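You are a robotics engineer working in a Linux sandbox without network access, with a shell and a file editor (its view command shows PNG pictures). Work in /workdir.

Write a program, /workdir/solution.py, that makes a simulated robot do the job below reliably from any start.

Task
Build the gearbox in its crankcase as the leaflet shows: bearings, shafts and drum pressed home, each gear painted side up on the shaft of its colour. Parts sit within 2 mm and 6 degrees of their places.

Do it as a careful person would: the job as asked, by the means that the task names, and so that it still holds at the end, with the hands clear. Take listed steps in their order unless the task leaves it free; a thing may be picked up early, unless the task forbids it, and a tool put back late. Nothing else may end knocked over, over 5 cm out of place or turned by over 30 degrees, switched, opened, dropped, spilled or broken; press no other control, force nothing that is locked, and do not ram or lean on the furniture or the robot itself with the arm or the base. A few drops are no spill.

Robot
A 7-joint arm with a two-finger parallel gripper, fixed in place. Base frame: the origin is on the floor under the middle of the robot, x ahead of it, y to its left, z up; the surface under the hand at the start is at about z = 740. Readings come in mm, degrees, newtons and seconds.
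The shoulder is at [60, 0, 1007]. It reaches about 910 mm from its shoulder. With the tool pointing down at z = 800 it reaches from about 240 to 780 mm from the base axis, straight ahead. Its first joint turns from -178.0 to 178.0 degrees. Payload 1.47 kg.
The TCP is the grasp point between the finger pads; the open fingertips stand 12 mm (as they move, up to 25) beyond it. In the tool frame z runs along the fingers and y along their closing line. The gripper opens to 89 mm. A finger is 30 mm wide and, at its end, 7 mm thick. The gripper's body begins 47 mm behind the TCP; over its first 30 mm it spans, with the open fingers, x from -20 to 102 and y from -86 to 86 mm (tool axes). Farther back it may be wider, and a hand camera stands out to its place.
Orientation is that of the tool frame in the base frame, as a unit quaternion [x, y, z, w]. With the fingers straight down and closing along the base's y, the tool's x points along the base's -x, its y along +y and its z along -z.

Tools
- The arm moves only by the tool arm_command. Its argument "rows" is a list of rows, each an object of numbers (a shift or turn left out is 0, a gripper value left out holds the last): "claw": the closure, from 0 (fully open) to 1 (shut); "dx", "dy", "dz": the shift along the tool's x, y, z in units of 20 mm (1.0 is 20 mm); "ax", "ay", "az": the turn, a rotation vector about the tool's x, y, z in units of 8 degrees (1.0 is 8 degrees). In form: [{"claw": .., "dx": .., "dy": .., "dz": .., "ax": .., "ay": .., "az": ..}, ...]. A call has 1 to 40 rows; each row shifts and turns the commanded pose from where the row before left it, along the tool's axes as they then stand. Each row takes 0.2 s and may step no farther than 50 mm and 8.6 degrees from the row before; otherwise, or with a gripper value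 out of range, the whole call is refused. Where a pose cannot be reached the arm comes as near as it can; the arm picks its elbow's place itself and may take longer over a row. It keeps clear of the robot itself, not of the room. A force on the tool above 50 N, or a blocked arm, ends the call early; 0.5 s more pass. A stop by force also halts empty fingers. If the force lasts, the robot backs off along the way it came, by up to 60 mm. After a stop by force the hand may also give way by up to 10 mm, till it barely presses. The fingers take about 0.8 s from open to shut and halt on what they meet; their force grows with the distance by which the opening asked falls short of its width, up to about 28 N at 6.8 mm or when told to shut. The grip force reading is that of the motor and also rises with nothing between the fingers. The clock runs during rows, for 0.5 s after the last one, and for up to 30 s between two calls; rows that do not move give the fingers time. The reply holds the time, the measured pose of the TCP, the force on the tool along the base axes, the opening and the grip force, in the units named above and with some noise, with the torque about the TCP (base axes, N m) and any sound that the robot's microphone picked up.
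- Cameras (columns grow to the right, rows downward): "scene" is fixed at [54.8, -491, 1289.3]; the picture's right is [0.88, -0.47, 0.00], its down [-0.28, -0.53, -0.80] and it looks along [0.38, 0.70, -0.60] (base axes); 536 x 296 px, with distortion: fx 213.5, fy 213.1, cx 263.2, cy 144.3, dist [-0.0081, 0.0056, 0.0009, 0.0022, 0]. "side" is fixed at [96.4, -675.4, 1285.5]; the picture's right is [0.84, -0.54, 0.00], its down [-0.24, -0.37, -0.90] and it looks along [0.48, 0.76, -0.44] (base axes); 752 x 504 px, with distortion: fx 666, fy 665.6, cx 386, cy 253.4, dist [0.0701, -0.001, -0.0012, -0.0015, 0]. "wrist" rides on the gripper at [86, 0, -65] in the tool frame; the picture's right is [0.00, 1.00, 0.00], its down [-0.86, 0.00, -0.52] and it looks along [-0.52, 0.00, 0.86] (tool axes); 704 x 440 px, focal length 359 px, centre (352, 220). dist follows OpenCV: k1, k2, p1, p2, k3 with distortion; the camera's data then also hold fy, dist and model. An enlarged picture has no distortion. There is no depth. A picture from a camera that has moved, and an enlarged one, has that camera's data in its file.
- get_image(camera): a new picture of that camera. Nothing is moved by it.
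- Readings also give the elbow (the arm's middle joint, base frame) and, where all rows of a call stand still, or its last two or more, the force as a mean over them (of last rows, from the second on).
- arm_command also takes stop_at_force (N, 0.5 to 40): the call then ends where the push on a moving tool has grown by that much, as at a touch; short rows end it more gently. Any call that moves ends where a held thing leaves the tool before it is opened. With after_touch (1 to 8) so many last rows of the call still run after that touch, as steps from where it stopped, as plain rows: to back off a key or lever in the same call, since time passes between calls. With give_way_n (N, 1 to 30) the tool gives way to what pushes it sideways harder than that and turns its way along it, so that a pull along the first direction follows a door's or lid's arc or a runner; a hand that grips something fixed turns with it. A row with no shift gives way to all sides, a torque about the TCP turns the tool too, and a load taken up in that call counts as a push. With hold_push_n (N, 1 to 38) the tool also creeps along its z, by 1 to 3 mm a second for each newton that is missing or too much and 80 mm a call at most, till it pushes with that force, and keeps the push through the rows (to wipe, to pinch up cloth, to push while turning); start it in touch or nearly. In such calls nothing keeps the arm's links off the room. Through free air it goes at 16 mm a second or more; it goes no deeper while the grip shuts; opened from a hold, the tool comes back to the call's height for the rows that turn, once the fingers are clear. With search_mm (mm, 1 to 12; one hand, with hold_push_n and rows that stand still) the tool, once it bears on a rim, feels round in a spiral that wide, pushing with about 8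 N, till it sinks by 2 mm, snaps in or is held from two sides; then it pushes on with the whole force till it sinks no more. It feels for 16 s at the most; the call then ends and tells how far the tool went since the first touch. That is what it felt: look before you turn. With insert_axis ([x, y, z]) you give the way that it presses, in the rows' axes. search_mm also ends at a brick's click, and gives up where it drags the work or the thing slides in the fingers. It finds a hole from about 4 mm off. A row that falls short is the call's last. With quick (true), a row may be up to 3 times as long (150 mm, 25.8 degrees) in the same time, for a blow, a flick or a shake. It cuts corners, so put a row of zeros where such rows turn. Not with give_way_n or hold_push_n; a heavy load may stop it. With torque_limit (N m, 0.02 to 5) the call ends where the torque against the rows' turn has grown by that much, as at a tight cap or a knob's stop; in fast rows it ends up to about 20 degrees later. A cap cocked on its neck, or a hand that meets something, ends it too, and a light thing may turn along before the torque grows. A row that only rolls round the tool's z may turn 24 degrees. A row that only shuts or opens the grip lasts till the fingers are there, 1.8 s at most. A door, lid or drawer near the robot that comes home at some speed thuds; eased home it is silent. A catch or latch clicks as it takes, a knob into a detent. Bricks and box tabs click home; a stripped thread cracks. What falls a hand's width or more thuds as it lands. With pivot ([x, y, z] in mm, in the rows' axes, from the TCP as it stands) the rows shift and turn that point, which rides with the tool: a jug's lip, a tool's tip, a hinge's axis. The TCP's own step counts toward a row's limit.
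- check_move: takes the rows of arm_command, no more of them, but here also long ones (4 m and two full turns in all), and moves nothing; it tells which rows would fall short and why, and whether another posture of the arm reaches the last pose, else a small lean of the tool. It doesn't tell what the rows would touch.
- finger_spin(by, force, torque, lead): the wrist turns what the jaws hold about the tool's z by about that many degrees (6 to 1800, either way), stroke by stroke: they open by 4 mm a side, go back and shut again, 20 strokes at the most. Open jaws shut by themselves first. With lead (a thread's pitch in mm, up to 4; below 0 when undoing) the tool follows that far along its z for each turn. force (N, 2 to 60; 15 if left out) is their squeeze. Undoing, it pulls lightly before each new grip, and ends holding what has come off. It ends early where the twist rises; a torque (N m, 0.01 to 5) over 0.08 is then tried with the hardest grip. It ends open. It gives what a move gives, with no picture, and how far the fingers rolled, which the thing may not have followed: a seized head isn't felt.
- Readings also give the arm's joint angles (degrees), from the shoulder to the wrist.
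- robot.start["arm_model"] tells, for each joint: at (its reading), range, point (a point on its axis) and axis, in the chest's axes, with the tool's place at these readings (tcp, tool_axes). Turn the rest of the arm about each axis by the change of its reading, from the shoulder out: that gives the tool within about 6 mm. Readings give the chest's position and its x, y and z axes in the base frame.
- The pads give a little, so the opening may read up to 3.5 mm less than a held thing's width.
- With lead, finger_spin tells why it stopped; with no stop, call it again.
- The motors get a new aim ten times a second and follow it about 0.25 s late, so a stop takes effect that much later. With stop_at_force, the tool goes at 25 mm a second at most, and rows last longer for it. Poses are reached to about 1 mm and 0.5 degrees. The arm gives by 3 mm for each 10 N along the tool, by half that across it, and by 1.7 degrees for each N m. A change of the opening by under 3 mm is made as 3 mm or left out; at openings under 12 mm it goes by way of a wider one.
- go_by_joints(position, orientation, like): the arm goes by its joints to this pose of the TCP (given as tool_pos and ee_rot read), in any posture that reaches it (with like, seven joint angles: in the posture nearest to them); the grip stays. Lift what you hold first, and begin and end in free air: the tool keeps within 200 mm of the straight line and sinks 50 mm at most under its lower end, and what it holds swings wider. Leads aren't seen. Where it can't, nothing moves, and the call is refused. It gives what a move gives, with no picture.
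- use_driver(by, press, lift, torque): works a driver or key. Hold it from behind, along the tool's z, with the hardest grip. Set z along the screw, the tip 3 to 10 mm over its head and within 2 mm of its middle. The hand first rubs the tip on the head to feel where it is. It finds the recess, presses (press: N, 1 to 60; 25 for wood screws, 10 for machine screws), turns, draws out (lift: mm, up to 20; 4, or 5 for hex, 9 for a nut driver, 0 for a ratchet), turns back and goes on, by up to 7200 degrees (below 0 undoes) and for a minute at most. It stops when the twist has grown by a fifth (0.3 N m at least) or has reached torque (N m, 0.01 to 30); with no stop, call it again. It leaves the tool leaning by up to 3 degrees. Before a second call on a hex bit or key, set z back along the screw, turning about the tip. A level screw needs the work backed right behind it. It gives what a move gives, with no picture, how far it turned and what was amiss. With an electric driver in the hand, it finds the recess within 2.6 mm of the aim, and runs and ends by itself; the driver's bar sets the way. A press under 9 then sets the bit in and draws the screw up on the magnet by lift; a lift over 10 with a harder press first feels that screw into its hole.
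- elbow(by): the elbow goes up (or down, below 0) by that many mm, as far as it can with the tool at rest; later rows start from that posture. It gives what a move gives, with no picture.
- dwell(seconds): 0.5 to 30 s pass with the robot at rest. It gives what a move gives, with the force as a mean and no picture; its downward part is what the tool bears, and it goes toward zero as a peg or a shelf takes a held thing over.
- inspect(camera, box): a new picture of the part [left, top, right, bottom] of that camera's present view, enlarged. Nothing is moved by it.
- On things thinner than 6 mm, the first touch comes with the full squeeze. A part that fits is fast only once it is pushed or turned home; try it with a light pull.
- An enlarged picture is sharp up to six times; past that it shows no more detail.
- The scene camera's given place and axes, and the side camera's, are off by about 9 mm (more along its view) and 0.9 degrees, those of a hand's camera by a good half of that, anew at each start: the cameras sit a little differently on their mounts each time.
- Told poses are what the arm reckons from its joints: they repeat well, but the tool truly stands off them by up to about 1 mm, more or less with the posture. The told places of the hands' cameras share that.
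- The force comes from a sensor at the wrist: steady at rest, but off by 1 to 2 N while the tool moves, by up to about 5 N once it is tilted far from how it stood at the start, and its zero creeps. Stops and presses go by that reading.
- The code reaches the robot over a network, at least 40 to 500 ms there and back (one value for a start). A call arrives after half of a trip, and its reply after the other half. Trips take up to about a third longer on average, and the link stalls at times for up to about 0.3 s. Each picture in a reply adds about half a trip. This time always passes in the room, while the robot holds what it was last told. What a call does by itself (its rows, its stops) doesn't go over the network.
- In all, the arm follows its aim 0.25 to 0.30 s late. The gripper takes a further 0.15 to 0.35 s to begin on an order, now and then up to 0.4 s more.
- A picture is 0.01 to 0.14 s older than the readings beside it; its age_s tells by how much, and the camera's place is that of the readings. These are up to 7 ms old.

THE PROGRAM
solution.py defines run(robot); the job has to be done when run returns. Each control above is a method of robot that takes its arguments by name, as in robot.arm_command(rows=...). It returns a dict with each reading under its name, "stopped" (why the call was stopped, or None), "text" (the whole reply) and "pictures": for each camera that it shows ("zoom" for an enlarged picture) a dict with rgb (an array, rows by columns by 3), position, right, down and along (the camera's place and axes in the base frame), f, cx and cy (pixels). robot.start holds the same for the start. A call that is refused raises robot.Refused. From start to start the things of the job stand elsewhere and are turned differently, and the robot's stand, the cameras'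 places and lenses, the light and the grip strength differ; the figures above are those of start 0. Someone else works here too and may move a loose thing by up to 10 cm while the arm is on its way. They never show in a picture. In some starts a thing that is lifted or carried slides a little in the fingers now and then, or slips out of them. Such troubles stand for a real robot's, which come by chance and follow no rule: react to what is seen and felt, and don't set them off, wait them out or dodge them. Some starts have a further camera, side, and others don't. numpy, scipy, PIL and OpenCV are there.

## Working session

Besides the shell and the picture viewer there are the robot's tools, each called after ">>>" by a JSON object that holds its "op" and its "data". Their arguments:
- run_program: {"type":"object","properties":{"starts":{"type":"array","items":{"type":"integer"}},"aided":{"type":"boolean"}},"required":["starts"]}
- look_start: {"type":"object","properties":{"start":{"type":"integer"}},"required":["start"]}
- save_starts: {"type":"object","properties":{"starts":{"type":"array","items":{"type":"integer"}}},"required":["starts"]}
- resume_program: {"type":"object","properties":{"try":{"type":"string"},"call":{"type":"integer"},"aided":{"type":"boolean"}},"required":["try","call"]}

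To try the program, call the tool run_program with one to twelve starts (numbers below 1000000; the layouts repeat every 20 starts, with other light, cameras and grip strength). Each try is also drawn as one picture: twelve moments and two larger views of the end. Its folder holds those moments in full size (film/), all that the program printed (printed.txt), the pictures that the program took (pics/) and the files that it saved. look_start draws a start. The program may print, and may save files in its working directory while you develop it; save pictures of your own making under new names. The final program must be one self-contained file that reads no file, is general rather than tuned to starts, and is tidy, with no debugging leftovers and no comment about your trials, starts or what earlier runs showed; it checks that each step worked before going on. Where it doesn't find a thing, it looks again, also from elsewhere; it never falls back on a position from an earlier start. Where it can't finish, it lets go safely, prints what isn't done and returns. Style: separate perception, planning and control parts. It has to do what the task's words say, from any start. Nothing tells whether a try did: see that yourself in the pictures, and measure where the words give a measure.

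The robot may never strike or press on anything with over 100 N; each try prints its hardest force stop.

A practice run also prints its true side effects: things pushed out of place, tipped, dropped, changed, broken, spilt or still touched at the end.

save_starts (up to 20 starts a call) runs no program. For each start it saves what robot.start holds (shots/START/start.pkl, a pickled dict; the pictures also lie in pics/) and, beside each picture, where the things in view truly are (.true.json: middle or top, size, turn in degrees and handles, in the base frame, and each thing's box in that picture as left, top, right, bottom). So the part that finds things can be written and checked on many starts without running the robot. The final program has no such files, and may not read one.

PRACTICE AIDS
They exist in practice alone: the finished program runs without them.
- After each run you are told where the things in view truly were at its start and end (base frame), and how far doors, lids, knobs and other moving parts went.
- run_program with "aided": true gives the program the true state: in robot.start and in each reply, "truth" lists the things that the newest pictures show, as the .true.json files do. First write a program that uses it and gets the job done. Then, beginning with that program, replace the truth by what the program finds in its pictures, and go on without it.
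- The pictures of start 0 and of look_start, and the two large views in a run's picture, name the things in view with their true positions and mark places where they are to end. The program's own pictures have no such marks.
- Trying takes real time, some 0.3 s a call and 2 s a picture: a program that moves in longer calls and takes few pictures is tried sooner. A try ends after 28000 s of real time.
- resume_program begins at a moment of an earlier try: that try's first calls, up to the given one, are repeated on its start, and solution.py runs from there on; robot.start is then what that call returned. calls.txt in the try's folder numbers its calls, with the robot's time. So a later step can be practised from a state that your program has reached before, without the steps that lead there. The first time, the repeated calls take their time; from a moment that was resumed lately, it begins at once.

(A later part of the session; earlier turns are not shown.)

```bash
cd /workdir && cat src/c_see.py src/c_stray.py
```

```text
# ======================================================================================
# Perception
# ======================================================================================

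CHANNELS = {"red": (1, -2, 1), "yellow": (0, 1, -1), "blue": (-1, 0, 1), "grey": (0.3, 0.4, 0.3)}


class View:
    """A picture with the pose of its camera and of the hand that took it."""

    def __init__(self, hand, mount, lens, rgb=None):
        self.hand, self.lens, self.rgb = hand, lens, rgb
        self.position, self.axes = hand.to_base(mount[0]), hand.axes @ mount[1]
        self.f, self.centre = lens[0], np.array(lens[1:])
        self._channels = {}

    def remounted(self, mount):
        return View(self.hand, mount, self.lens, self.rgb)

    def project(self, points):
        local = (np.asarray(points, float) - self.position) @ self.axes
        return self.centre + self.f * local[..., :2] / np.maximum(local[..., 2:], 1e-3)

    def depth(self, point):
        return float((point - self.position) @ self.axes[:, 2])

    def rays(self, pixels):
        flat = (np.asarray(pixels, float) - self.centre) / self.f
        return np.concatenate([flat, np.ones(flat.shape[:-1] + (1,))], -1) @ self.axes.T

    def on_plane(self, pixels, origin, normal=UP):
        rays = self.rays(pixels)
        return self.position + rays * (((origin - self.position) @ normal) / (rays @ normal))[..., None]

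    def middle(self, z):
        """The point at that height which the picture is centred on."""
        return self.on_plane(np.array(self.rgb.shape[1::-1]) / 2, z * UP)

    def sample(self, colour, points):
        """How much of that colour the picture shows at a grid of points; NaN outside it."""
        if colour not in self._channels:
            plane = self.rgb.astype(np.float32) @ np.float32(CHANNELS[colour])
            self._channels[colour] = cv2.GaussianBlur(plane, (0, 0), 0.8)
        pixels = np.clip(self.project(points) - 0.5, -9, 9999).astype(np.float32)
        return cv2.remap(self._channels[colour], pixels[..., 0], pixels[..., 1], cv2.INTER_LINEAR, borderValue=math.nan)


class HandCamera:
    """The wrist camera, and how it sits on the hand."""
    NOMINAL = (np.array([86.4, 0.0, -65.1]), turn([0, -31.15, 0]) @ turn([0, 0, 90]))

    def __init__(self, robot, arm):
        first = robot.start["pictures"]["wrist"]
        self.robot, self.arm, self.mount = robot, arm, self.NOMINAL
        self.lens = (first["f"], first["cx"], first["cy"])
        self.size = np.array(first["rgb"].shape[1::-1])
        self._gaps = []

    def _view(self, picture):
        """The hand's pose is read off the camera's told place, less its steady gap to the told TCP."""
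        axes = np.stack([picture[key] for key in ("right", "down", "along")], 1)
        axes = Rotation.from_matrix(axes).as_matrix() @ self.NOMINAL[1].T
        pos = picture["position"] - axes @ self.NOMINAL[0]
        self._gaps.append(pos - self.arm.pose.pos)
        hand = Pose.from_axes(pos - np.median(self._gaps, 0), axes, self.arm.pose.yaw)
        return View(hand, self.mount, (picture["f"], picture["cx"], picture["cy"]), picture["rgb"])

    def wide(self):
        return self._view(self.robot.get_image(camera="wrist")["pictures"]["wrist"])

    def zoom(self, point, radius):
        """An enlarged picture that takes in so much round a point."""
        view = View(self.arm.pose, self.mount, self.lens)
        share = np.clip(2 * radius * view.f / max(view.depth(point), 1.0) / self.size[1], 1 / 6, 0.98)
        half = share * self.size / 2
        middle = np.clip(view.project(point), half, self.size - half)
        box = [int(round(edge)) for edge in (*(middle - half), *(middle + half))]
        return self._view(self.robot.inspect(camera="wrist", box=box)["pictures"]["zoom"])

    def fit_mount(self, sightings, guesses, z):
        """The mount that best explains (view, name, pixel) sightings of points at height z, those points and the misfit."""
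        names = list(guesses)

        def mount(x):
            return self.NOMINAL[0] + x[:3], turn(x[3:6]) @ self.NOMINAL[1]

        def misses(x):
            points, errors = x[6:].reshape(-1, 3), []
            for view, name, pixel in sightings:
                trial, point = view.remounted(mount(x)), points[names.index(name)]
                errors.extend((trial.project(point) - pixel) * trial.depth(point) / trial.f)
            return np.r_[errors, points[:, 2] - z, x[:3] * 0.01, x[3:6] * 0.1]

        fit = least_squares(misses, np.r_[np.zeros(6), np.ravel(list(guesses.values()))], loss="soft_l1", f_scale=0.3)
        return mount(fit.x), dict(zip(names, fit.x[6:].reshape(-1, 3))), float(np.sqrt(np.mean(fit.fun[:-6] ** 2)))


@dataclass
class Sighting:
    """The middle of a part's top, how sure the pictures are of it, and the way that the top faces."""
    part: Part
    top: np.ndarray
    score: float = 1.0
    axis: np.ndarray = field(default_factory=UP.copy)

    @property
    def centre(self):
        return self.top - self.part.height / 2 * self.axis

    @property
    def upright(self):
        return self.axis[2] > 0.999


@dataclass
class Fit:
    """A mark fitted to its edges; share is how much of them the picture bears out."""
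    centre: np.ndarray
    normal: np.ndarray
    mark: Mark
    share: float


def find_marks(view, mark, centre, reach, normal=UP, least=20.0):
    """Where the view shows a mark on a plane near centre, as (place, contrast), the clearest first."""
    step = float(np.clip(reach / 100, 0.4, 1.0))
    span = np.arange(-int((reach + mark.outer + 3) / step), int((reach + mark.outer + 3) / step) + 1) * step
    first, second = plane_axes(normal)
    grid = centre + span[:, None, None] * first + span[None, :, None] * second
    plane = view.sample(mark.colour, grid)
    size = int((mark.outer + 3) / step)
    radius = np.hypot(*np.mgrid[-size:size + 1, -size:size + 1]) * step
    low, high = (mark.inner - 4, mark.inner - 0.5) if mark.inner else (mark.outer + 0.7, mark.outer + 3)
    paint, bare = (radius >= mark.inner) & (radius <= mark.outer), (radius > low) & (radius < high)
    contrast = cv2.filter2D(np.nan_to_num(plane), -1, paint / paint.sum() - bare / bare.sum())
    contrast[cv2.dilate(np.isnan(plane).astype(np.uint8), (paint | bare).astype(np.uint8)) > 0] = 0
    contrast, grid = contrast[size:-size, size:-size], grid[size:-size, size:-size]
    peaks = (contrast > least) & (contrast == cv2.dilate(contrast, np.ones((size | 1, size | 1))))
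    return sorted(zip(grid[peaks], contrast[peaks]), key=lambda peak: -peak[1])[:40]


def fit_mark(view, mark, centre, normal=UP, free="plane"):
    """Fits a mark's circles to its edges, or gives None.

    free is "plane" (it slides in its plane, and its radii are measured), "place" (its size
    tells its distance) or "pose" (it may be tilted as well).
    """
    radii, signs = (np.array([mark.outer, mark.inner]), (-1, 1)) if mark.inner else (np.array([mark.outer]), (-1,))
    count = 72
    for window in (1.2, 0.8, 0.5):
        first, second = plane_axes(normal)
        offsets, edges = np.arange(-window, window + 0.01, 0.05), []
        for radius, sign in zip(radii, signs):
            points = centre + spokes(count, normal)[:, None] * (radius + offsets)[None, :, None]
            slope = np.nan_to_num(sign * np.gradient(view.sample(mark.colour, points), 0.05, axis=1))
            slope = cv2.GaussianBlur(slope, (9, 1), 2.0)
            best, strength = slope.argmax(1), slope.max(1)
            good = (best > 0) & (best < len(offsets) - 1) & (strength > max(20.0, 0.3 * np.percentile(strength, 80)))
            edges.append(view.project(points[np.arange(count), best][good]))
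        if sum(map(len, edges)) < count / 3:
            return None

        def unpack(x):
            if free == "plane":
                return centre + x[0] * first + x[1] * second, normal, radii + x[2:2 + len(radii)]
            tilted = normal + (x[3] * first + x[4] * second if free == "pose" else 0)
            return centre + x[:3], tilted / np.linalg.norm(tilted), radii

        def misses(x):
            middle, facing, sizes = unpack(x)
            return np.concatenate([np.linalg.norm(view.on_plane(edge, middle, facing) - middle, axis=1) - size
                                   for edge, size in zip(edges, sizes)] + [0.02 * x])

        fit = least_squares(misses, np.zeros(5), loss="cauchy", f_scale=0.1)
        centre, normal, radii = unpack(fit.x)
    share = np.sum(np.abs(fit.fun[:-5]) < 0.2) / (count * len(radii))
    return Fit(centre, normal, Mark(mark.colour, radii[1] if mark.inner else 0, radii[0]), float(share))


def rim_score(view, centre, radius, normal=UP):
    """The share of a circle along which the picture has an edge that follows it."""
    rays = spokes(60, normal)[:, None]
    across = view.sample("grey", centre + rays * (radius + np.linspace(-0.6, 0.6, 7))[:, None])
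    rise = np.abs(np.nan_to_num(across[:, 2:] - across[:, :-2])).max(1)
    along = np.abs(np.nan_to_num(across - np.roll(across, 1, 0))).mean(1) * 0.4 / (radius * math.pi / 30)
    return float(np.mean(np.clip((rise - 1.5 * along - 2.0) / 6, 0, 1)))


def sight_drum(view, near, reach):
    """The drum has no paint: it is told by the rims of its stub and of its body."""
    def score(top):
        return (rim_score(view, top, DRUM.mark.outer) + rim_score(view, top - (shoulder + 0.5) * UP, radius - 0.4)) / 2

    top, (shoulder, _, radius) = near, DRUM.spans[1]
    for step in (reach / 4, reach / 12):
        top = max((top + step * np.array([x, y, 0]) for x, y in itertools.product(range(-4, 5), repeat=2)), key=score)
    return Sighting(DRUM, top, score(top))


def measure_mark(view, mark, near, reach, normal=UP, free="plane"):
    """The best fit of a mark that lies within reach of a point, or None."""
    peaks = [centre for centre, _ in find_marks(view, mark, near, reach, normal)[:2]]
    starts = peaks + [centre + 1.3 * spoke for centre in peaks[:1] for spoke in spokes(4, normal)]
    fits = [fit_mark(view, mark, centre, normal, free) for centre in starts]
    fits = [fit for fit in fits if fit and fit.share > 0.3 and abs(fit.mark.outer - mark.outer) < 0.7]
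    return max(fits, key=lambda fit: fit.share, default=None)


def measure_shaft(view, part, near, reach):
    """The fit of the top of a shaft that stands within reach of a point, or None."""
    if part is not DRUM:
        return measure_mark(view, part.mark, near, reach)
    seen = sight_drum(view, near, reach)
    return Fit(seen.top, UP, part.mark, seen.score) if seen.score > 0.7 else None


def tooth_beat(view, part, faces, normal=UP):
    """For each of several places of a gear's face: the share of the shading round its rim that has the teeth's beat."""
    shading = view.sample("grey", faces[:, None] + (part.girth / 2 + 0.2) * spokes(6 * part.teeth, normal))
    power = np.abs(np.fft.rfft(np.nan_to_num(shading - np.roll(shading, 2, 1)))) ** 2
    return power[:, part.teeth] / (power.sum(1) + 6 * (6 * part.teeth) ** 2)


def sight_gear(view, part, near):
    """Centres a gear on its teeth."""
    top = near
    for step in (1.0, 0.3):
        tops = top + step * np.array([(x, y, 0) for x, y in itertools.product(range(-4, 5), repeat=2)])
        scores = tooth_beat(view, part, tops - GEAR_HUB * UP)
        top = tops[scores.argmax()]
    return Sighting(part, top, float(scores.max()))


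def sight_bearing(view, part, top):
    """The score is the share of the circle on which a red seal lies between two bare rings."""
    inner, seal, outer = np.nan_to_num(view.sample("red", top + np.array([7.4, 10.8, 14.4])[:, None, None] * spokes(48)))
    return Sighting(part, top, float(np.mean(seal - np.maximum(inner, outer) > max(0.4 * np.median(seal - inner), 12.0))) ** 3)


def find_flat_parts(view, centre, reach):
    """The gears and bearings that lie near a point of a level surface, painted side up."""
    found = []
    for mark in dict.fromkeys(part.mark for part in FLAT_PARTS):
        parts = [part for part in FLAT_PARTS if part.mark == mark]
        for top, contrast in find_marks(view, mark, centre + parts[0].height * UP, reach, least=7.0):
            for part in parts:
                seen = (sight_gear if part.shape == "gear" else sight_bearing)(view, part, top)
                found.append(replace(seen, score=seen.score + min(contrast, 40.0) / 200))
    return distinct([seen for seen in found if seen.score > 0.52])


def distinct(sightings):
    """One sighting for each place: the surest."""
    kept = []
    for seen in sorted(sightings, key=lambda seen: -seen.score):
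        if all(apart(seen.top, other.top) > 15 for other in kept):
            kept.append(seen)
    return kept


def find_row(views, row, stretch):
    """Finds three (mark, height, y) in a row that may seem longer or shorter by a share.

    Gives their contrast, and the frame whose y axis is that row or None.
    """
    seen = [[peak for view in views for peak in find_marks(view, mark, view.middle(z), 300, least=12.0)] for mark, z, _ in row]
    (first, middle, last), best, frame = (y for _, _, y in row), 0.0, None
    for (start, one), (end, two) in itertools.product(seen[0], seen[2]):
        if abs(apart(start, end) / (last - first) - 1) > stretch:
            continue
        between = start + (end - start) * (middle - first) / (last - first)
        for point, three in seen[1]:
            if apart(point, between) < 3.0 and min(one, two, three) > best:
                best = min(one, two, three)
                yaw = math.degrees(math.atan2(start[0] - end[0], end[1] - start[1]))
                frame = Frame((point + between) / 2 - middle * heading(yaw + 90), yaw)
    return best, frame


def find_case(views, floor):
    """The case, as a camera that is not yet calibrated shows it, or None."""
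    row = [(Mark(colour, 0, DOT_RADIUS), floor, y) for colour, y in CASE_DOTS.items()]
    return max((find_row([view], row, 0.13) for view in views), key=lambda found: found[0])[1]


def find_rack(views, table):
    row = [(part.mark, table + RACK_FOOT + part.height, RACK_SLOTS[part]) for part in (SPINDLE, COUNTERSHAFT, MAINSHAFT)]
    frame = find_row(views, row, 0.035)[1]
    return frame and Frame(at_height(frame.origin, table), frame.yaw)


def find_leaflet(views, table):
    """The frame in the middle of the leaflet's foot: the long edge where the table gives way to white."""
    step, best, frame = 3.0, 15.0, None
    depth, side = np.arange(600, 1050, step), np.arange(-700, 700, step)
    for yaw in np.arange(-40, 41, 1.0):
        grid = table * UP + depth[:, None, None] * heading(yaw) + side[None, :, None] * heading(yaw + 90)
        greys = np.array([view.sample("grey", grid) for view in views])
        rises = np.minimum(greys[:, 3:] - greys[:, :-3], 40.0)
        rise = np.nansum(rises, 0) / np.maximum(np.sum(~np.isnan(rises), 0), 1)
        edge = cv2.blur(rise * (np.abs(grid[1:-2, :, 1]) < 450), (int(LEAFLET_WIDTH / step), 1))
        if edge.max() > best:
            row, column = np.unravel_index(edge.argmax(), edge.shape)
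            best, frame = edge.max(), Frame(grid[row + 1, column], float(yaw))
    return frame


SURE = {"bearing": 0.85, "gear": 0.62, "shaft": 0.68}     # scores of find_stray that leave no doubt
DOUBT = 0.15                                              # how far below these a find is still worth a try


class EdgeMap:
    """A view's edges, sorted by their direction, and its paint of one colour; all spread to several widths."""
    DIRECTIONS = 12
    SPREADS = (4, 2, 1)

    def __init__(self, view, colour):
        self.view = view
        picture = cv2.GaussianBlur(view.rgb.astype(np.float32), (0, 0), 0.8)
        down, right = np.gradient(picture, axis=(0, 1))
        layers = []
        for angle in np.arange(self.DIRECTIONS) * math.pi / self.DIRECTIONS:
            cos, sin = math.cos(angle), math.sin(angle)
            across, along = np.abs(down * cos - right * sin).max(2), np.abs(down * sin + right * cos).max(2)
            beside = [cv2.warpAffine(across, np.float32([[1, 0, -way * sin], [0, 1, way * cos]]), across.shape[::-1])
                      for way in (-1, 1)]
            crest = np.maximum(across - 2 * along - 0.5, 0) * (across >= np.maximum(*beside))
            layers.append(crest / (crest + 1.5))
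        paint = cv2.morphologyEx(picture @ np.float32(CHANNELS[colour]), cv2.MORPH_TOPHAT, np.ones((21, 21)))
        layers.append(np.clip(paint / 20 - 0.6, 0, 1))
        maps = [[cv2.GaussianBlur(cv2.dilate(layer, np.ones((2 * spread + 1,) * 2)), (0, 0), 0.2 + 0.5 * spread)
                 for layer in layers] for spread in self.SPREADS]
        self.maps = np.pad(np.uint8(255 * np.array(maps)), ((0, 0), (0, 0), (1, 1), (1, 1)))

    def support(self, lines, centres, axes, level):
        """How well the picture bears out a part's lines, for many of its poses at once."""
        view, maps = self.view, self.maps[level]
        centres, axes = np.float32((centres - view.position) @ view.axes), np.float32(axes @ view.axes)
        side = unit(np.cross(axes, -centres))
        frames = np.stack([np.cross(side, axes), side, axes], 2).reshape(-1, 3)
        points, ways = ((frames @ local.T).reshape(len(centres), 3, -1) for local in lines)
        points += centres[:, :, None]
        flat = points[:, :2] / np.maximum(points[:, 2:], 1.0)
        ways = ways[:, :2] - flat * ways[:, 2:]
        layer = np.int32((np.arctan2(ways[:, 1], ways[:, 0]) / math.pi + 1) * self.DIRECTIONS + 0.5) % self.DIRECTIONS
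        layer[:, ~lines[1].any(1)] = self.DIRECTIONS
        column, row = (np.int32(np.clip(flat[:, k] * view.f + view.centre[k] + 1, 0, maps.shape[2 - k] - 1)) for k in (0, 1))
        return maps[layer, row, column].mean(1) / 255


def lines_of(part, flipped):
    """Points on the lines that a part shows, and the lines' directions there; a point of paint has none.

    They are given about the part's centre, with z along its axis and x towards the camera.
    A flat part has z out of the face that is turned up.
    """
    def ring(depth, radius, angles, way):
        out = np.array([heading(angle) for angle in angles])
        ways = {"round": np.cross(UP, out), "out": out, "along": 0 * out + UP, "paint": 0 * out}[way]
        return list(zip((part.height / 2 - depth) * UP + radius * out, ways))

    mark, around, lines = part.mark, np.arange(0, 360, 30), []
    if part.shape == "shaft":
        for upper, lower, radius in part.spans:
            for depth in np.arange(upper + 2, lower - 0.5, 6):
                lines += ring(depth, radius, (-88, 88), "along")
        radii = [0] + [radius for _, _, radius in part.spans] + [0]
        for depth, above, below in zip([0] + [lower for _, lower, _ in part.spans], radii, radii[1:]):
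            lines += ring(depth, max(above, below), (-40, 0, 40), "round")
    elif flipped:
        lines += ring(0, mark.inner - 0.5, around, "round") + ring(0, mark.inner + 0.8, around + 15, "round")
    else:
        lines += ring(0, mark.inner, around, "round") + ring(0, mark.outer, around + 15, "round")
        lines += ring(0, (mark.inner + mark.outer) / 2, np.arange(0, 360, 20), "paint")
    if part.shape == "bearing":
        lines += ring(0, part.girth / 2 - 0.3, around, "round")
    if part.shape == "gear":
        lines += ring(0 if flipped else GEAR_HUB, part.girth / 2, np.arange(0, 360, 17), "out")
    return np.float32(lines).swapaxes(0, 1)


def resting_poses(part, places, chance):
    """Centres and axes in which a part might have come to rest over these places: on them, or leaning on something."""
    count = len(places)
    leaning = chance.random((count, 1)) < 0.5
    lying = chance.random((count, 1)) < (0.9 if part.shape == "shaft" else 0)
    axes = np.where(lying, unit(chance.normal(size=(count, 3)) * [1, 1, 0]), UP)
    rise = np.where(lying, part.girth / 2 - 1, part.height / 2) + leaning * chance.exponential(12, (count, 1))
    return places + rise * UP, unit(axes + leaning * chance.normal(0, 0.25, (count, 3)))


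def steadiness(part, upright):
    """A weight that favours the attitudes in which a part needs nothing to lean on."""
    if part.shape == "shaft":
        return np.interp(upright, [-0.9, -0.5, -0.3, 0.3, 0.5, 0.95, 0.99], [0.7, 0.85, 1, 1, 0.85, 0.85, 1])
    return np.interp(upright, [0.25, 0.35, 0.85], [0, 0.7, 1])


def climb(part, centres, axes, score, chance):
    """Scores chance poses on widely spread edges; the best of each neighbourhood then climb on ever sharper ones."""
    order = np.argsort(-score(centres, axes, 0))
    cells = np.floor(np.c_[centres[order, :2] / 9, 1.2 * axes[order, :2]])
    best = order[np.sort(np.unique(cells, axis=0, return_index=True)[1])]
    centres, axes, tries = centres[best], axes[best], 40
    for level, keep, stride in [(0, 900, 3.0)] * 4 + [(1, 400, 1.6)] * 5 + [(2, 100, 1.0)] * 6 + [(2, 40, 0.5)] * 8:
        centres, axes = (np.repeat(poses[:keep, None], tries, 1) for poses in (centres, axes))
        shift, slide, tilt = chance.normal(size=(3, *centres.shape)) * stride * np.linspace(0, 1.3, tries)[:, None]
        centres = centres + shift + slide[..., :1] * axes * part.height / 30
        axes = unit(axes + tilt * 2 / max(part.height, 0.8 * part.girth))
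        axes[:, 1::8] *= -1
        scores = score(centres.reshape(-1, 3), axes.reshape(-1, 3), level).reshape(-1, tries)
        order = np.argsort(-scores.max(1))
        centres, axes, scores = (values[order, scores.argmax(1)[order]] for values in (centres, axes, scores))
    return zip(centres, axes, scores)


def find_stray(views, part, places, possible, votes=3):
    """The pose of a part that lies anyhow over one of the places, as the best of the views bear it out.

    possible(part, centres) tells where the part can be at all.
    """
    edges, chance, found = [EdgeMap(view, part.mark.colour) for view in views], np.random.default_rng(0), []
    for flipped in (False, True) if part.shape == "gear" else (False,):
        lines = lines_of(part, flipped)

        def score(centres, axes, level):
            shares = np.concatenate([[edge.support(lines, centres[k:k + 4000], axes[k:k + 4000], level) for edge in edges]
                                     for k in range(0, len(centres), 4000)], 1)
            return np.sort(shares, 0)[-votes:].mean(0) * steadiness(part, axes[:, 2]) * possible(part, centres)

        for centre, axis, share in climb(part, *resting_poses(part, places, chance), score, chance):
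            if part.shape == "gear":
                face = centre + (part.height / 2 - (0 if flipped else GEAR_HUB)) * axis
                beats = sorted(tooth_beat(view, part, face[None], axis)[0] for view in views)
                share = (share + min(2 * np.mean(beats[-votes:]), 1.0)) / 2
            axis = -axis if flipped else axis
            found.append(Sighting(part, centre + part.height / 2 * axis, float(share), axis))
    return max(found, key=lambda seen: seen.score)


def settled(finds):
    """Whether a search may end: one find is sure, or two fair ones agree."""
    fair = [seen for seen in finds if seen.score > SURE[seen.part.shape] - DOUBT / 2]
    return (any(seen.score > SURE[seen.part.shape] for seen in finds)
            or any(np.linalg.norm(first.top - second.top) < 4 for first, second in itertools.combinations(fair, 2)))
```

```bash
cd /workdir && cat src/d_plan.py
```

```text
# ======================================================================================
# Planning
# ======================================================================================

HOVER = 45.0            # over a grasp, to look before going down
LIFT = 27.0             # of a part that has been taken: enough to pass over a gear
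SPARE_OPENING = 10.0    # the open fingers, beyond a part's width
LEAST_PITCH = -63.0     # of the hand, with its fingertips on the table
MOST_PITCH = 35.0
CAMERA_SLANT = 31.0     # of the wrist camera's view against the fingers
ARM_LENGTH = 637.0      # from the shoulder to the wrist's last bend, with a margin


@dataclass
class Hold:
    """How a part sits in the fingers: its top in the tool frame, and the hand's pitch at which it is upright."""
    part: Part
    top: np.ndarray
    pitch: float
    width: float
    mark: Mark

    @classmethod
    def planned(cls, part, pitch):
        """The fingertips' lower corner goes down to the part's neck; a flat part is taken near that corner."""
        aside = 0.0 if part.shape == "shaft" else float(np.clip(0.5 * pitch, -8, 8))
        depth = part.neck - (15 - abs(aside)) * abs(math.sin(math.radians(pitch)))
        top = np.array([aside, 0, tip_reach(part.width)]) + depth * Pose(np.zeros(3), 0, pitch).to_tool(UP)
        return cls(part, top, pitch, part.width, part.mark)

    @classmethod
    def taking(cls, seen, pose, width):
        """The hold that comes of shutting the fingers on a part at that pose."""
        axis = seen.axis @ pose.axes
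        pitch = (math.degrees(math.atan2(-axis[0], -axis[2])) - LEAST_PITCH + 180) % 360 + LEAST_PITCH - 180
        return cls(seen.part, pose.to_tool(seen.top) * [1, 0, 1], pitch, width, seen.part.mark)

    @property
    def axis(self):
        return Pose(np.zeros(3), 0, self.pitch).to_tool(UP)

    @property
    def quarters(self):
        """By how many quarter turns from upright the hand has to lay the part on the table."""
        return 0 if LEAST_PITCH <= self.pitch <= MOST_PITCH else math.ceil((LEAST_PITCH - self.pitch) / 90)

    def pose(self, top, yaw):
        """The hand's pose that stands the part upright with its top there."""
        return Pose.putting(self.top, top, yaw, self.pitch)

    def sighting(self, pose):
        return Sighting(self.part, pose.to_base(self.top), 1.0, pose.axes @ self.axis)

    def box(self):
        ends = np.array([self.top, self.top - self.part.height * self.axis])
        reach = self.part.girth / 2 * np.abs([self.axis[2], 1, self.axis[0]])
        return ends.min(0) - reach, ends.max(0) + reach


def hand_boxes(opening, hold=None):
    """The hand as boxes in the tool frame, by their low and high corners; only the half with y above 0."""
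    half, tip = opening / 2, tip_reach(opening)
    boxes = [((-15, half, tip - 38), (15, half + 7, tip)),
             ((-13, half, tip - 42), (13, half + 14, tip - 9)),
             ((-17, half, -47), (17, half + 22, tip - 36)),
             ((-20, 14, -77), (20, 56 + 0.34 * opening, tip - 55)),
             ((-20, 0, -77), (20, 53, -47)),
             ((20, 0, -110), (105, 48, -47)),
             ((-46, 0, -170), (50, 55, -77)),
             ((-60, 0, -260), (60, 60, -170))]
    return np.array(boxes + ([hold.box()] if hold else []), float)


def clearance(pose, boxes, points):
    """The least distance from the hand's boxes to any of the points."""
    local = pose.to_tool(points)
    local[:, 1] = np.abs(local[:, 1])
    local = local[(np.abs(local[:, 0]) < 130) & (local[:, 1] < 110) & (local[:, 2] < boxes[:, 1, 2].max() + 25)]
    outside = np.maximum(np.maximum(boxes[:, None, 0] - local, local - boxes[:, None, 1]), 0)
    return float(np.sqrt(np.min(np.sum(outside ** 2, -1), initial=25.0 ** 2)))


def lowest(pose, boxes):
    """The height of the lowest corner of the hand's boxes."""
    up = pose.axes[2] * [1, -np.sign(pose.axes[2, 1]), 1]
    return pose.pos[2] + float((boxes * up).min(1).sum(1).min())


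def hides(points, eye, target, radius=11.0):
    """Whether any of the points stands in the line of sight."""
    line = eye - target
    shares = np.clip((points - target) @ line / (line @ line), 0.05, 1)
    return bool(np.any(np.linalg.norm(points - target - shares[:, None] * line, axis=1) < radius))


def reachable(pose):
    """Whether the arm is long enough and its last joint stays within its range."""
    wrist = pose.to_base([0, 0, -247.0]) - SHOULDER
    along = wrist @ pose.axes[:, 2]
    stretch = math.hypot(along, math.sqrt(wrist @ wrist - along ** 2) - 76.0)
    return stretch < ARM_LENGTH and apart(pose.pos, SHOULDER) > 250 and 15 < pose.yaw - azimuth(pose.pos) < 345


def walls(corners, top):
    """Points on the upright walls that stand on an outline."""
    rim = np.concatenate([np.linspace(a, b, math.ceil(apart(a, b) / 4), endpoint=False)
                          for a, b in zip(corners, np.roll(corners, -1, 0))])
    foot = corners[0][2]
    return np.concatenate([rim + (z - foot) * UP for z in np.linspace(foot, top, math.ceil((top - foot) / 7) + 1)])


def cylinder(top, axis, length, diameter):
    """Points on a cylinder's side and on its ends."""
    def circle(depth, radius):
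        return top - depth * axis + radius * spokes(int(1.6 * radius) + 1, axis)

    side = [circle(depth, diameter / 2) for depth in np.linspace(0, length, math.ceil(length / 5) + 1)]
    return np.concatenate(side + [circle(depth, radius) for depth in (0, length) for radius in np.arange(0, diameter / 2 - 3, 6)])


def outline(seen):
    return np.concatenate([cylinder(seen.top - upper * seen.axis, seen.axis, lower - upper, 2 * radius)
                           for upper, lower, radius in seen.part.spans])


class Bench:
    """What stands where."""

    def __init__(self, case):
        self.case, self.rack, self.leaflet = case, None, None
        self.loose, self.fitted, self.last_seen = [], {}, {}

    @property
    def table(self):
        return self.case.origin[2] - CASE_FLOOR

    def ground(self, points):
        """The height of the table, or of the case's floor, under points."""
        return self.table + CASE_FLOOR * self.case.covers(CASE_OUTLINE, points)

    def slot(self, part):
        """Where a shaft's top is while it stands in the rack."""
        return self.rack.point(0, RACK_SLOTS[part], RACK_FOOT + part.height)

    def home(self, step):
        """Where a part's top is to end; a gear follows its shaft as that was seen to stand."""
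        top = self.case.point(*SEATS[step.seat], step.rise + step.part.height)
        return at_height(self.shaft_top(step.seat), top[2]) if step.part.shape == "gear" else top

    def shaft_top(self, seat):
        return next(seen.top for step, seen in self.fitted.items() if step.seat == seat and step.part.shape == "shaft")

    def in_seat(self, step, seen):
        """Whether a part has dropped into its own seat, so that at most a press is wanting."""
        home = self.home(step)
        return seen.upright and apart(seen.top, home) < 2.0 and seen.top[2] < home[2] + (2.0 if step.part.shape == "gear" else 3.5)

    def misses(self, part):
        known = self.loose + list(self.fitted.values())
        return sum(seen.part == part for seen in known) < sum(step.part == part for step in STEPS)

    def choose(self, step):
        """The loose part to use for a step, or None: first one in its seat, then one astray, last one in another seat."""
        def rank(seen):
            seats = [other for other in STEPS if other.part == seen.part and self.in_seat(other, seen)]
            return step not in seats, bool(seats), self.on_table(seen), -seen.score

        return min((seen for seen in self.loose if seen.part == step.part), key=rank, default=None)

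    def on_table(self, seen):
        """Whether a gear or a bearing lies flat on the open table, painted side up."""
        return (seen.part.shape != "shaft" and seen.upright and abs(seen.top[2] - seen.part.height - self.table) < 1.0
                and not self.case.covers(CASE_OUTLINE, seen.top) and self.before_leaflet(seen.top))

    def before_leaflet(self, points):
        if self.leaflet is None:
            return True
        behind, aside, _ = self.leaflet.local(points).T
        return (behind < 0) | (np.abs(aside) > LEAFLET_WIDTH / 2 + 0.5 * behind)

    def note(self, sightings):
        """Takes in new sightings of flat parts on the table; a gear that is clearly seen elsewhere has been moved."""
        for seen in filter(self.on_table, sightings):
            self.loose = [old for old in self.loose if not (self.on_table(old) and self._outdates(seen, old))]
            if all(apart(old.top, seen.top) > 15 for old in self.loose):
                self.loose.append(seen)

    @staticmethod
    def _outdates(seen, old):
        if apart(seen.top, old.top) <= 15:
            return seen.score > min(old.score, 0.8)
        return seen.part == old.part and seen.part.shape == "gear" and seen.score > 0.8

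    def note_stray(self, seen):
        """Takes in a part found anywhere; one that is all but level is taken to be so, and to rest on the ground close by."""
        if abs(seen.axis[2]) > 0.99:
            axis, gap = np.sign(seen.axis[2]) * UP, seen.centre[2] - seen.part.height / 2 - self.ground(seen.centre)
            seen = replace(seen, top=seen.top - (gap if abs(gap) < 2.5 else 0) * UP, axis=axis)
        self.loose.append(seen)

    def forget(self, seen):
        self.loose = [old for old in self.loose if old is not seen]
        self.last_seen[seen.part] = seen.centre

    def places(self, step, centre, reach):
        """Points on which a step's part may have landed: a fine grid round a centre, and its own seat."""
        span = np.arange(-reach, reach, max(0.55, reach / 380))
        points = centre + np.stack(np.meshgrid(span, span, [0.0]), -1).reshape(-1, 3)
        points[:, 2] = self.ground(points)
        for seen in self.loose + list(self.fitted.values()):
            if seen.part.shape != "shaft":
                under = np.hypot(*(points - seen.top)[:, :2].T) < seen.part.girth / 2
                points[under, 2] = np.maximum(points[under, 2], seen.top[2] - GEAR_HUB)
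        return np.concatenate([points, np.tile(self.home(step) - step.part.height * UP, (200, 1))])

    def has_room(self, part, centres):
        """Whether a stray part can have its centre at these points, with the known things where they are."""
        free = (centres[:, 2] > self.ground(centres) + 2) & self.before_leaflet(centres - 8 * heading(0))
        for seen in self.loose + list(self.fitted.values()):
            if part.shape == "shaft" or seen.part.shape != "shaft":
                gap = seen.part.girth / 2 + (0 if part.shape == "shaft" else 0.3 * part.girth)
                free &= (np.hypot(*(centres - seen.centre)[:, :2].T) > gap) | (centres[:, 2] > seen.top[2] + 1)
        return free

    def obstacles(self, without=None, case=True):
        """Points on everything but the ground that the hand has to keep off."""
        clouds = [outline(seen) for seen in self.loose + list(self.fitted.values()) if seen is not without]
        if case:
            for corners, foot in ((CASE_OUTLINE, -CASE_FLOOR), (CASE_INSIDE, 0)):
                clouds.append(walls([self.case.point(x, y, foot) for x, y in corners], self.case.origin[2] + CASE_WALL))
            clouds += [cylinder(self.case.point(*SEATS[seat], height), UP, height, width) for seat, (width, height) in BOSSES.items()]
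        if self.rack:
            clouds += [walls([self.rack.point(share * x, y) for x, y in RACK_OUTLINE], self.table + RACK_HEIGHT) for share in (1, 0.6, 0.2)]
        if self.leaflet:
            side, up = np.mgrid[-LEAFLET_WIDTH / 2 - 15:LEAFLET_WIDTH / 2 + 16:9, 0:LEAFLET_HEIGHT + 1:9].reshape(2, -1, 1)
            clouds.append(self.leaflet.point(LEAFLET_LEAN * up - 5, side, up))
        return np.concatenate(clouds + [np.zeros((1, 3))])


def nearby(points, centre, reach=220.0):
    return points[np.hypot(*(points[:, :2] - centre[:2]).T) < reach]


def plan_release(bench, step, hold, yaw):
    """The lowest pose at which the hand can open with the part over its home, and how far short of home that is."""
    home = hold.pose(bench.home(step), yaw)
    points = nearby(bench.obstacles(case=False), home.pos)
    if step.part.shape == "bearing":
        return home, 0.0
    boxes = hand_boxes(step.part.width + 7), hand_boxes(step.part.width)
    for short in np.arange(0, 60, 1.0):
        if all(clearance(home.raised(short), shape, points) > 0.9 for shape in boxes):
            return home.raised(short), short
    return home.raised(60), 60.0


def plan_placing(bench, step, hold):
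    """The yaw at which to fit a part that is held like this, or None if the hand has no room."""
    allowed = {"bearing": 0, "gear": 6, "shaft": 0}[step.part.shape]
    if step.part.shape == "bearing" and abs(hold.pitch) > 12:
        return None
    for yaw in bench.case.yaw + np.array([90, 270]):
        pose, short = plan_release(bench, step, hold, yaw)
        if short <= allowed and reachable(pose):
            return float(yaw)
    return None


@dataclass
class Grasp:
    hold: Hold
    pose: Pose
    opening: float
    room: float


def plan_grasp(bench, seen, eye, usable=lambda hold: True):
    """The most upright grasp with room round it that leaves the part in sight of the camera at eye, or None."""
    part, points = seen.part, nearby(bench.obstacles(without=seen), seen.top)
    best, best_worth = None, -math.inf
    for pitch in sorted(range(-32, 33, 2), key=abs):
        if 14 - 0.35 * abs(pitch) < best_worth:
            break
        hold = Hold.planned(part, pitch)
        poses = [hold.pose(seen.top, yaw) for yaw in range(-60, 420, 6)]
        poses = [pose for pose in poses if reachable(pose) and reachable(pose.raised(HOVER + 15))]
        if not poses or not usable(hold):
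            continue
        for pose, spare in itertools.product(poses, (SPARE_OPENING, 6.0)):
            room = clearance(pose, hand_boxes(part.width + spare), points)
            worth = min(room, 9.0) + 0.5 * spare - 0.35 * abs(pitch) - 0.012 * abs(pose.yaw - bench.case.yaw - 90)
            if room > 1.5 and worth > best_worth and not hides(points, pose.raised(HOVER).to_base(eye), seen.top):
                best, best_worth = Grasp(hold, pose, part.width + spare, room), worth
    return best


def stations(part):
    """(depth below the top, width) at which the pads get nothing thicker between them; the best balanced first."""
    if part.shape != "shaft":
        return [(np.mean(part.spans[-1][:2]), part.girth)]
    found = [(depth, 2 * radius) for upper, lower, radius in part.spans for depth in np.arange(upper + 6, lower - 5, 7)
             if not any(other > radius and start - 16 < depth < end + 16 for start, end, other in part.spans)]
    return sorted(found, key=lambda station: abs(station[0] - 0.55 * part.height))


def pinch(bench, seen, station, angles, aside, bite):
    """The hand round a part at a station, with its axis so far from the pads' middle and, as far as the ground
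    lets it, so far up from the fingertips. Gives the pose and that bite."""
    depth, width = station
    pose = Pose.putting([aside, 0, tip_reach(width) - bite], seen.top - depth * seen.axis, *angles)
    corners = pose.to_base([(x, y * (width / 2 + 11), tip_reach(width)) for x in (-15, 15) for y in (-1, 1)])
    back = max(np.max(bench.ground(corners) + 1.3 - corners[:, 2]), 0.0) / -pose.axes[2, 2]
    return pose.shifted(-back * pose.axes[:, 2]), bite - back


def plan_rescue(bench, seen, shunned=()):
    """The best grasp of a part that lies anyhow, or None. Grasps like the shunned ones come last."""
    part, body, points = seen.part, outline(seen), nearby(bench.obstacles(without=seen), seen.centre)
    best, best_worth = None, -math.inf
    closings = sorted((way for way in spokes(72, seen.axis) if abs(way[2]) < 0.36), key=lambda way: abs(way[2]))
    for lean, closing in itertools.product(sorted(range(-32, 33, 8), key=abs), closings):
        along = turn(lean * closing) @ unit(closing[2] * closing - UP)
        axes = np.stack([np.cross(closing, along), closing, along], 1)
        angles = Pose.from_axes(seen.centre, axes, azimuth(seen.centre) + 180).angles
        for station, aside, bite in itertools.product(stations(part), (0, -9, 9), (9, 5, 2, -1.5)):
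            pose, bite = pinch(bench, seen, station, angles, aside, bite)
            hold = Hold.taking(seen, pose, station[1])
            worth = (min(bite, 5) - 0.04 * abs(station[0] - 0.55 * part.height) - 0.06 * abs(lean) - 6 * abs(closing[2])
                     - 0.05 * abs(aside) - abs(hold.quarters) - 6 * any(pose.is_like(other) for other in shunned))
            if bite < (1.0 if part.shape == "shaft" else -2.0) or worth + 7 <= best_worth:
                continue
            if not (reachable(pose) and reachable(pose.raised(LIFT)) and clearance(pose, hand_boxes(hold.width + 2), body) > 0.5):
                continue
            for spare in (SPARE_OPENING, 5.0):
                room = clearance(pose, hand_boxes(hold.width + spare), points)
                if room > 0.6 and worth + min(room, 4.0) + 0.3 * spare > best_worth:
                    best, best_worth = Grasp(hold, pose, hold.width + spare, room), worth + min(room, 4.0) + 0.3 * spare
    return best


def plan_drag(bench, seen):
    """Where the shut fingertips can bear on a part that is hemmed in, and the shift that draws it into the open."""
    points, body = nearby(bench.obstacles(without=seen), seen.centre), outline(seen)
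    tree = KDTree(points)
    way = max(spokes(16), key=lambda way: sum(tree.query(body + far * way)[0].min() for far in (4, 10, 20, 30)))
    crest = at_height(seen.centre, body[np.hypot(*(body - seen.centre)[:, :2].T) < 16, 2].max())
    poses = [Pose.putting([np.clip(pitch, -13, 13), 0, tip_reach(0)], crest, yaw, pitch)
             for pitch in (0, -15, 15, -30, 30) for yaw in range(-60, 420, 10)]
    rooms = [min(clearance(pose, hand_boxes(0), points), 5) * reachable(pose) * reachable(pose.raised(30)) for pose in poses]
    return poses[int(np.argmax(rooms))] if max(rooms) > 0.6 else None, 50 * way


def plan_setting(bench, hold, spot, yaw):
    """The pose that sets the held part on a spot of the table, as nearly upright as the hand can, and the part there."""
    part, tilt = hold.part, 90.0 * hold.quarters
    if part.shape == "shaft" and part is not DRUM:
        tilt += hold.quarters * math.degrees((part.girth - part.width) / 2 / (part.height - 13))
    pose = Pose.putting(hold.top - part.height / 2 * hold.axis, spot, yaw, hold.pitch + tilt)
    pose = pose.raised(bench.table - outline(hold.sighting(pose))[:, 2].min())
    tips = pose.to_base([(x, 0, tip_reach(hold.width)) for x in (-15, 15)])
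    return pose.raised(max(bench.table - tips[:, 2].min(), 0.0)), hold.sighting(pose)


def plan_regrasp(bench, seen, hold, start):
    """Poses that swing the open fingers round a part on the table, to a grasp that stands it up by a quarter turn."""
    pitch = MOST_PITCH - 2 if hold.quarters > 0 else LEAST_PITCH + 2.5
    aside = math.copysign(9, pitch) if seen.part.shape == "shaft" else {2: 4, 1: -4, -1: -4}[hold.quarters]
    station = stations(seen.part)[0]
    poses = [pinch(bench, seen, station, (start.yaw, lean, 0), aside, 7)[0] for lean in np.linspace(start.pitch, pitch, 6)]
    return [pose.raised(4) for pose in poses], Grasp(Hold.taking(seen, poses[-1], station[1]), poses[-1], station[1] + 6, 0.0)


def look_poses(bench, target, eye, distance, pitch=0):
    """The free poses from which the camera at eye looks at a point from that far."""
    points, slant = nearby(bench.obstacles(), target, 300), math.radians(CAMERA_SLANT + pitch)
    poses = [Pose.putting(eye, target + distance * (math.cos(slant) * UP - math.sin(slant) * heading(yaw)), yaw, pitch)
             for yaw in range(-60, 420, 15)]
    return [pose for pose in poses if reachable(pose) and clearance(pose, hand_boxes(FULL_OPENING), points) > 12]


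def plan_look(bench, target, eye, near_yaw):
    """A pose with a clear, slanting view of what is round a point; failing that, the nearest free one."""
    points = nearby(bench.obstacles(), target, 300)
    screens = points[(np.hypot(*(points - target)[:, :2].T) > 13) & (points[:, 2] > target[2] + 4)]
    return min(((0.5 * distance + abs(pose.yaw - near_yaw) + 1000 * hides(screens, pose.to_base(eye), target, 14), pose)
                for distance in (150, 180, 210, 250) for pose in look_poses(bench, target, eye, distance)),
               key=lambda entry: entry[0], default=(0, None))[1]


def plan_views(bench, target, eye, distance):
    """Four poses that look at a point from sides as far apart as the arm allows."""
    poses = [pose for pitch in (-8, 8, 20) for more in (0, 40) for pose in look_poses(bench, target, eye, distance + more, pitch)]
    places = np.array([pose.to_base(eye) - target for pose in poses]).reshape(-1, 3)
    ranges = np.linalg.norm(places, axis=1)
    worth, gaps, chosen = -0.004 * ranges - 0.012 * np.array([pose.pitch for pose in poses]), np.ones(len(poses)), []
    for _ in range(min(4, len(poses))):
        best = np.argmax(gaps + worth)
        chosen.append(poses[best])
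        gaps = np.minimum(gaps, 2 * np.linalg.norm(places / ranges[:, None] - places[best] / ranges[best], axis=1))
    return sorted(chosen, key=lambda pose: pose.yaw)


def plan_parking(bench, hold, near):
    """A free spot of the table, not far from a pose, and a yaw at which the hand has room to turn the held part there."""
    points = bench.obstacles()
    pitches = (LEAST_PITCH, -30, 0, MOST_PITCH) if hold.quarters else (hold.pitch,)

    def worth(option):
        spot, yaw = option
        poses = [Pose.putting([0, 0, tip_reach(0) + 5], spot, yaw, pitch) for pitch in pitches]
        room = min(clearance(pose, hand_boxes(FULL_OPENING), points) * reachable(pose) for pose in poses)
        space = np.hypot(*(points - spot)[:, :2].T).min()
        return 3 * min(room, 20) + min(space, 80) - 0.06 * apart(spot, near.pos) - 0.04 * abs(yaw - near.yaw)

    return max(((at_height(SHOULDER + radius * heading(angle), bench.table), angle + turned) for radius in range(380, 621, 30)
                for angle in range(-36, 45, 4) for turned in (90, 270)), key=worth)


def drawn_in(pose, z, pull):
    """The pose lifted to z and drawn towards the shoulder by pull, or by as much more as the reach asks."""
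    pose, inward = pose.at(at_height(pose.pos, max(z, pose.pos[2]))), -heading(azimuth(pose.pos))
    return next(filter(reachable, (pose.shifted(more * inward) for more in range(pull, pull + 150, 5))), pose)


def passes(bench, pose, boxes, points):
    return reachable(pose) and lowest(pose, boxes) > bench.table + 6 and clearance(pose, boxes, points) > 12


def plan_carry(bench, start, goal, boxes):
    """A path on which a held part is lifted no higher until something in its way asks for it."""
    points = bench.obstacles()
    way = start.steps_to(goal.at(at_height(goal.pos, start.pos[2])), 12, 8)
    low = list(itertools.takewhile(lambda pose: passes(bench, pose, boxes, points), way))[:-2]
    return low[-1:] + plan_path(bench, low[-1] if low else start, goal, boxes)


def plan_path(bench, start, goal, boxes):
    """Poses that lead up, across and down to the goal, no higher than the things on the way ask."""
    points = bench.obstacles()
    low = max(start.pos[2], goal.pos[2])
    for rise, pull in sorted(itertools.product(range(0, 200, 15), (0, 60, 120)), key=sum):
        across = [drawn_in(start, low + rise, 0), drawn_in(start, low + rise, pull),
                  drawn_in(goal, low + rise, pull), drawn_in(goal, low + rise, 0)]
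        way = [pose for first, second in zip(across, across[1:]) for pose in first.steps_to(second, 15, 8)]
        if all(passes(bench, pose, boxes, points) for pose in way):
            return across + [goal]
    return [drawn_in(start, low + 120, 0), drawn_in(start, low + 180, 100), drawn_in(goal, low + 180, 100), drawn_in(goal, low + 120, 0), goal]
```

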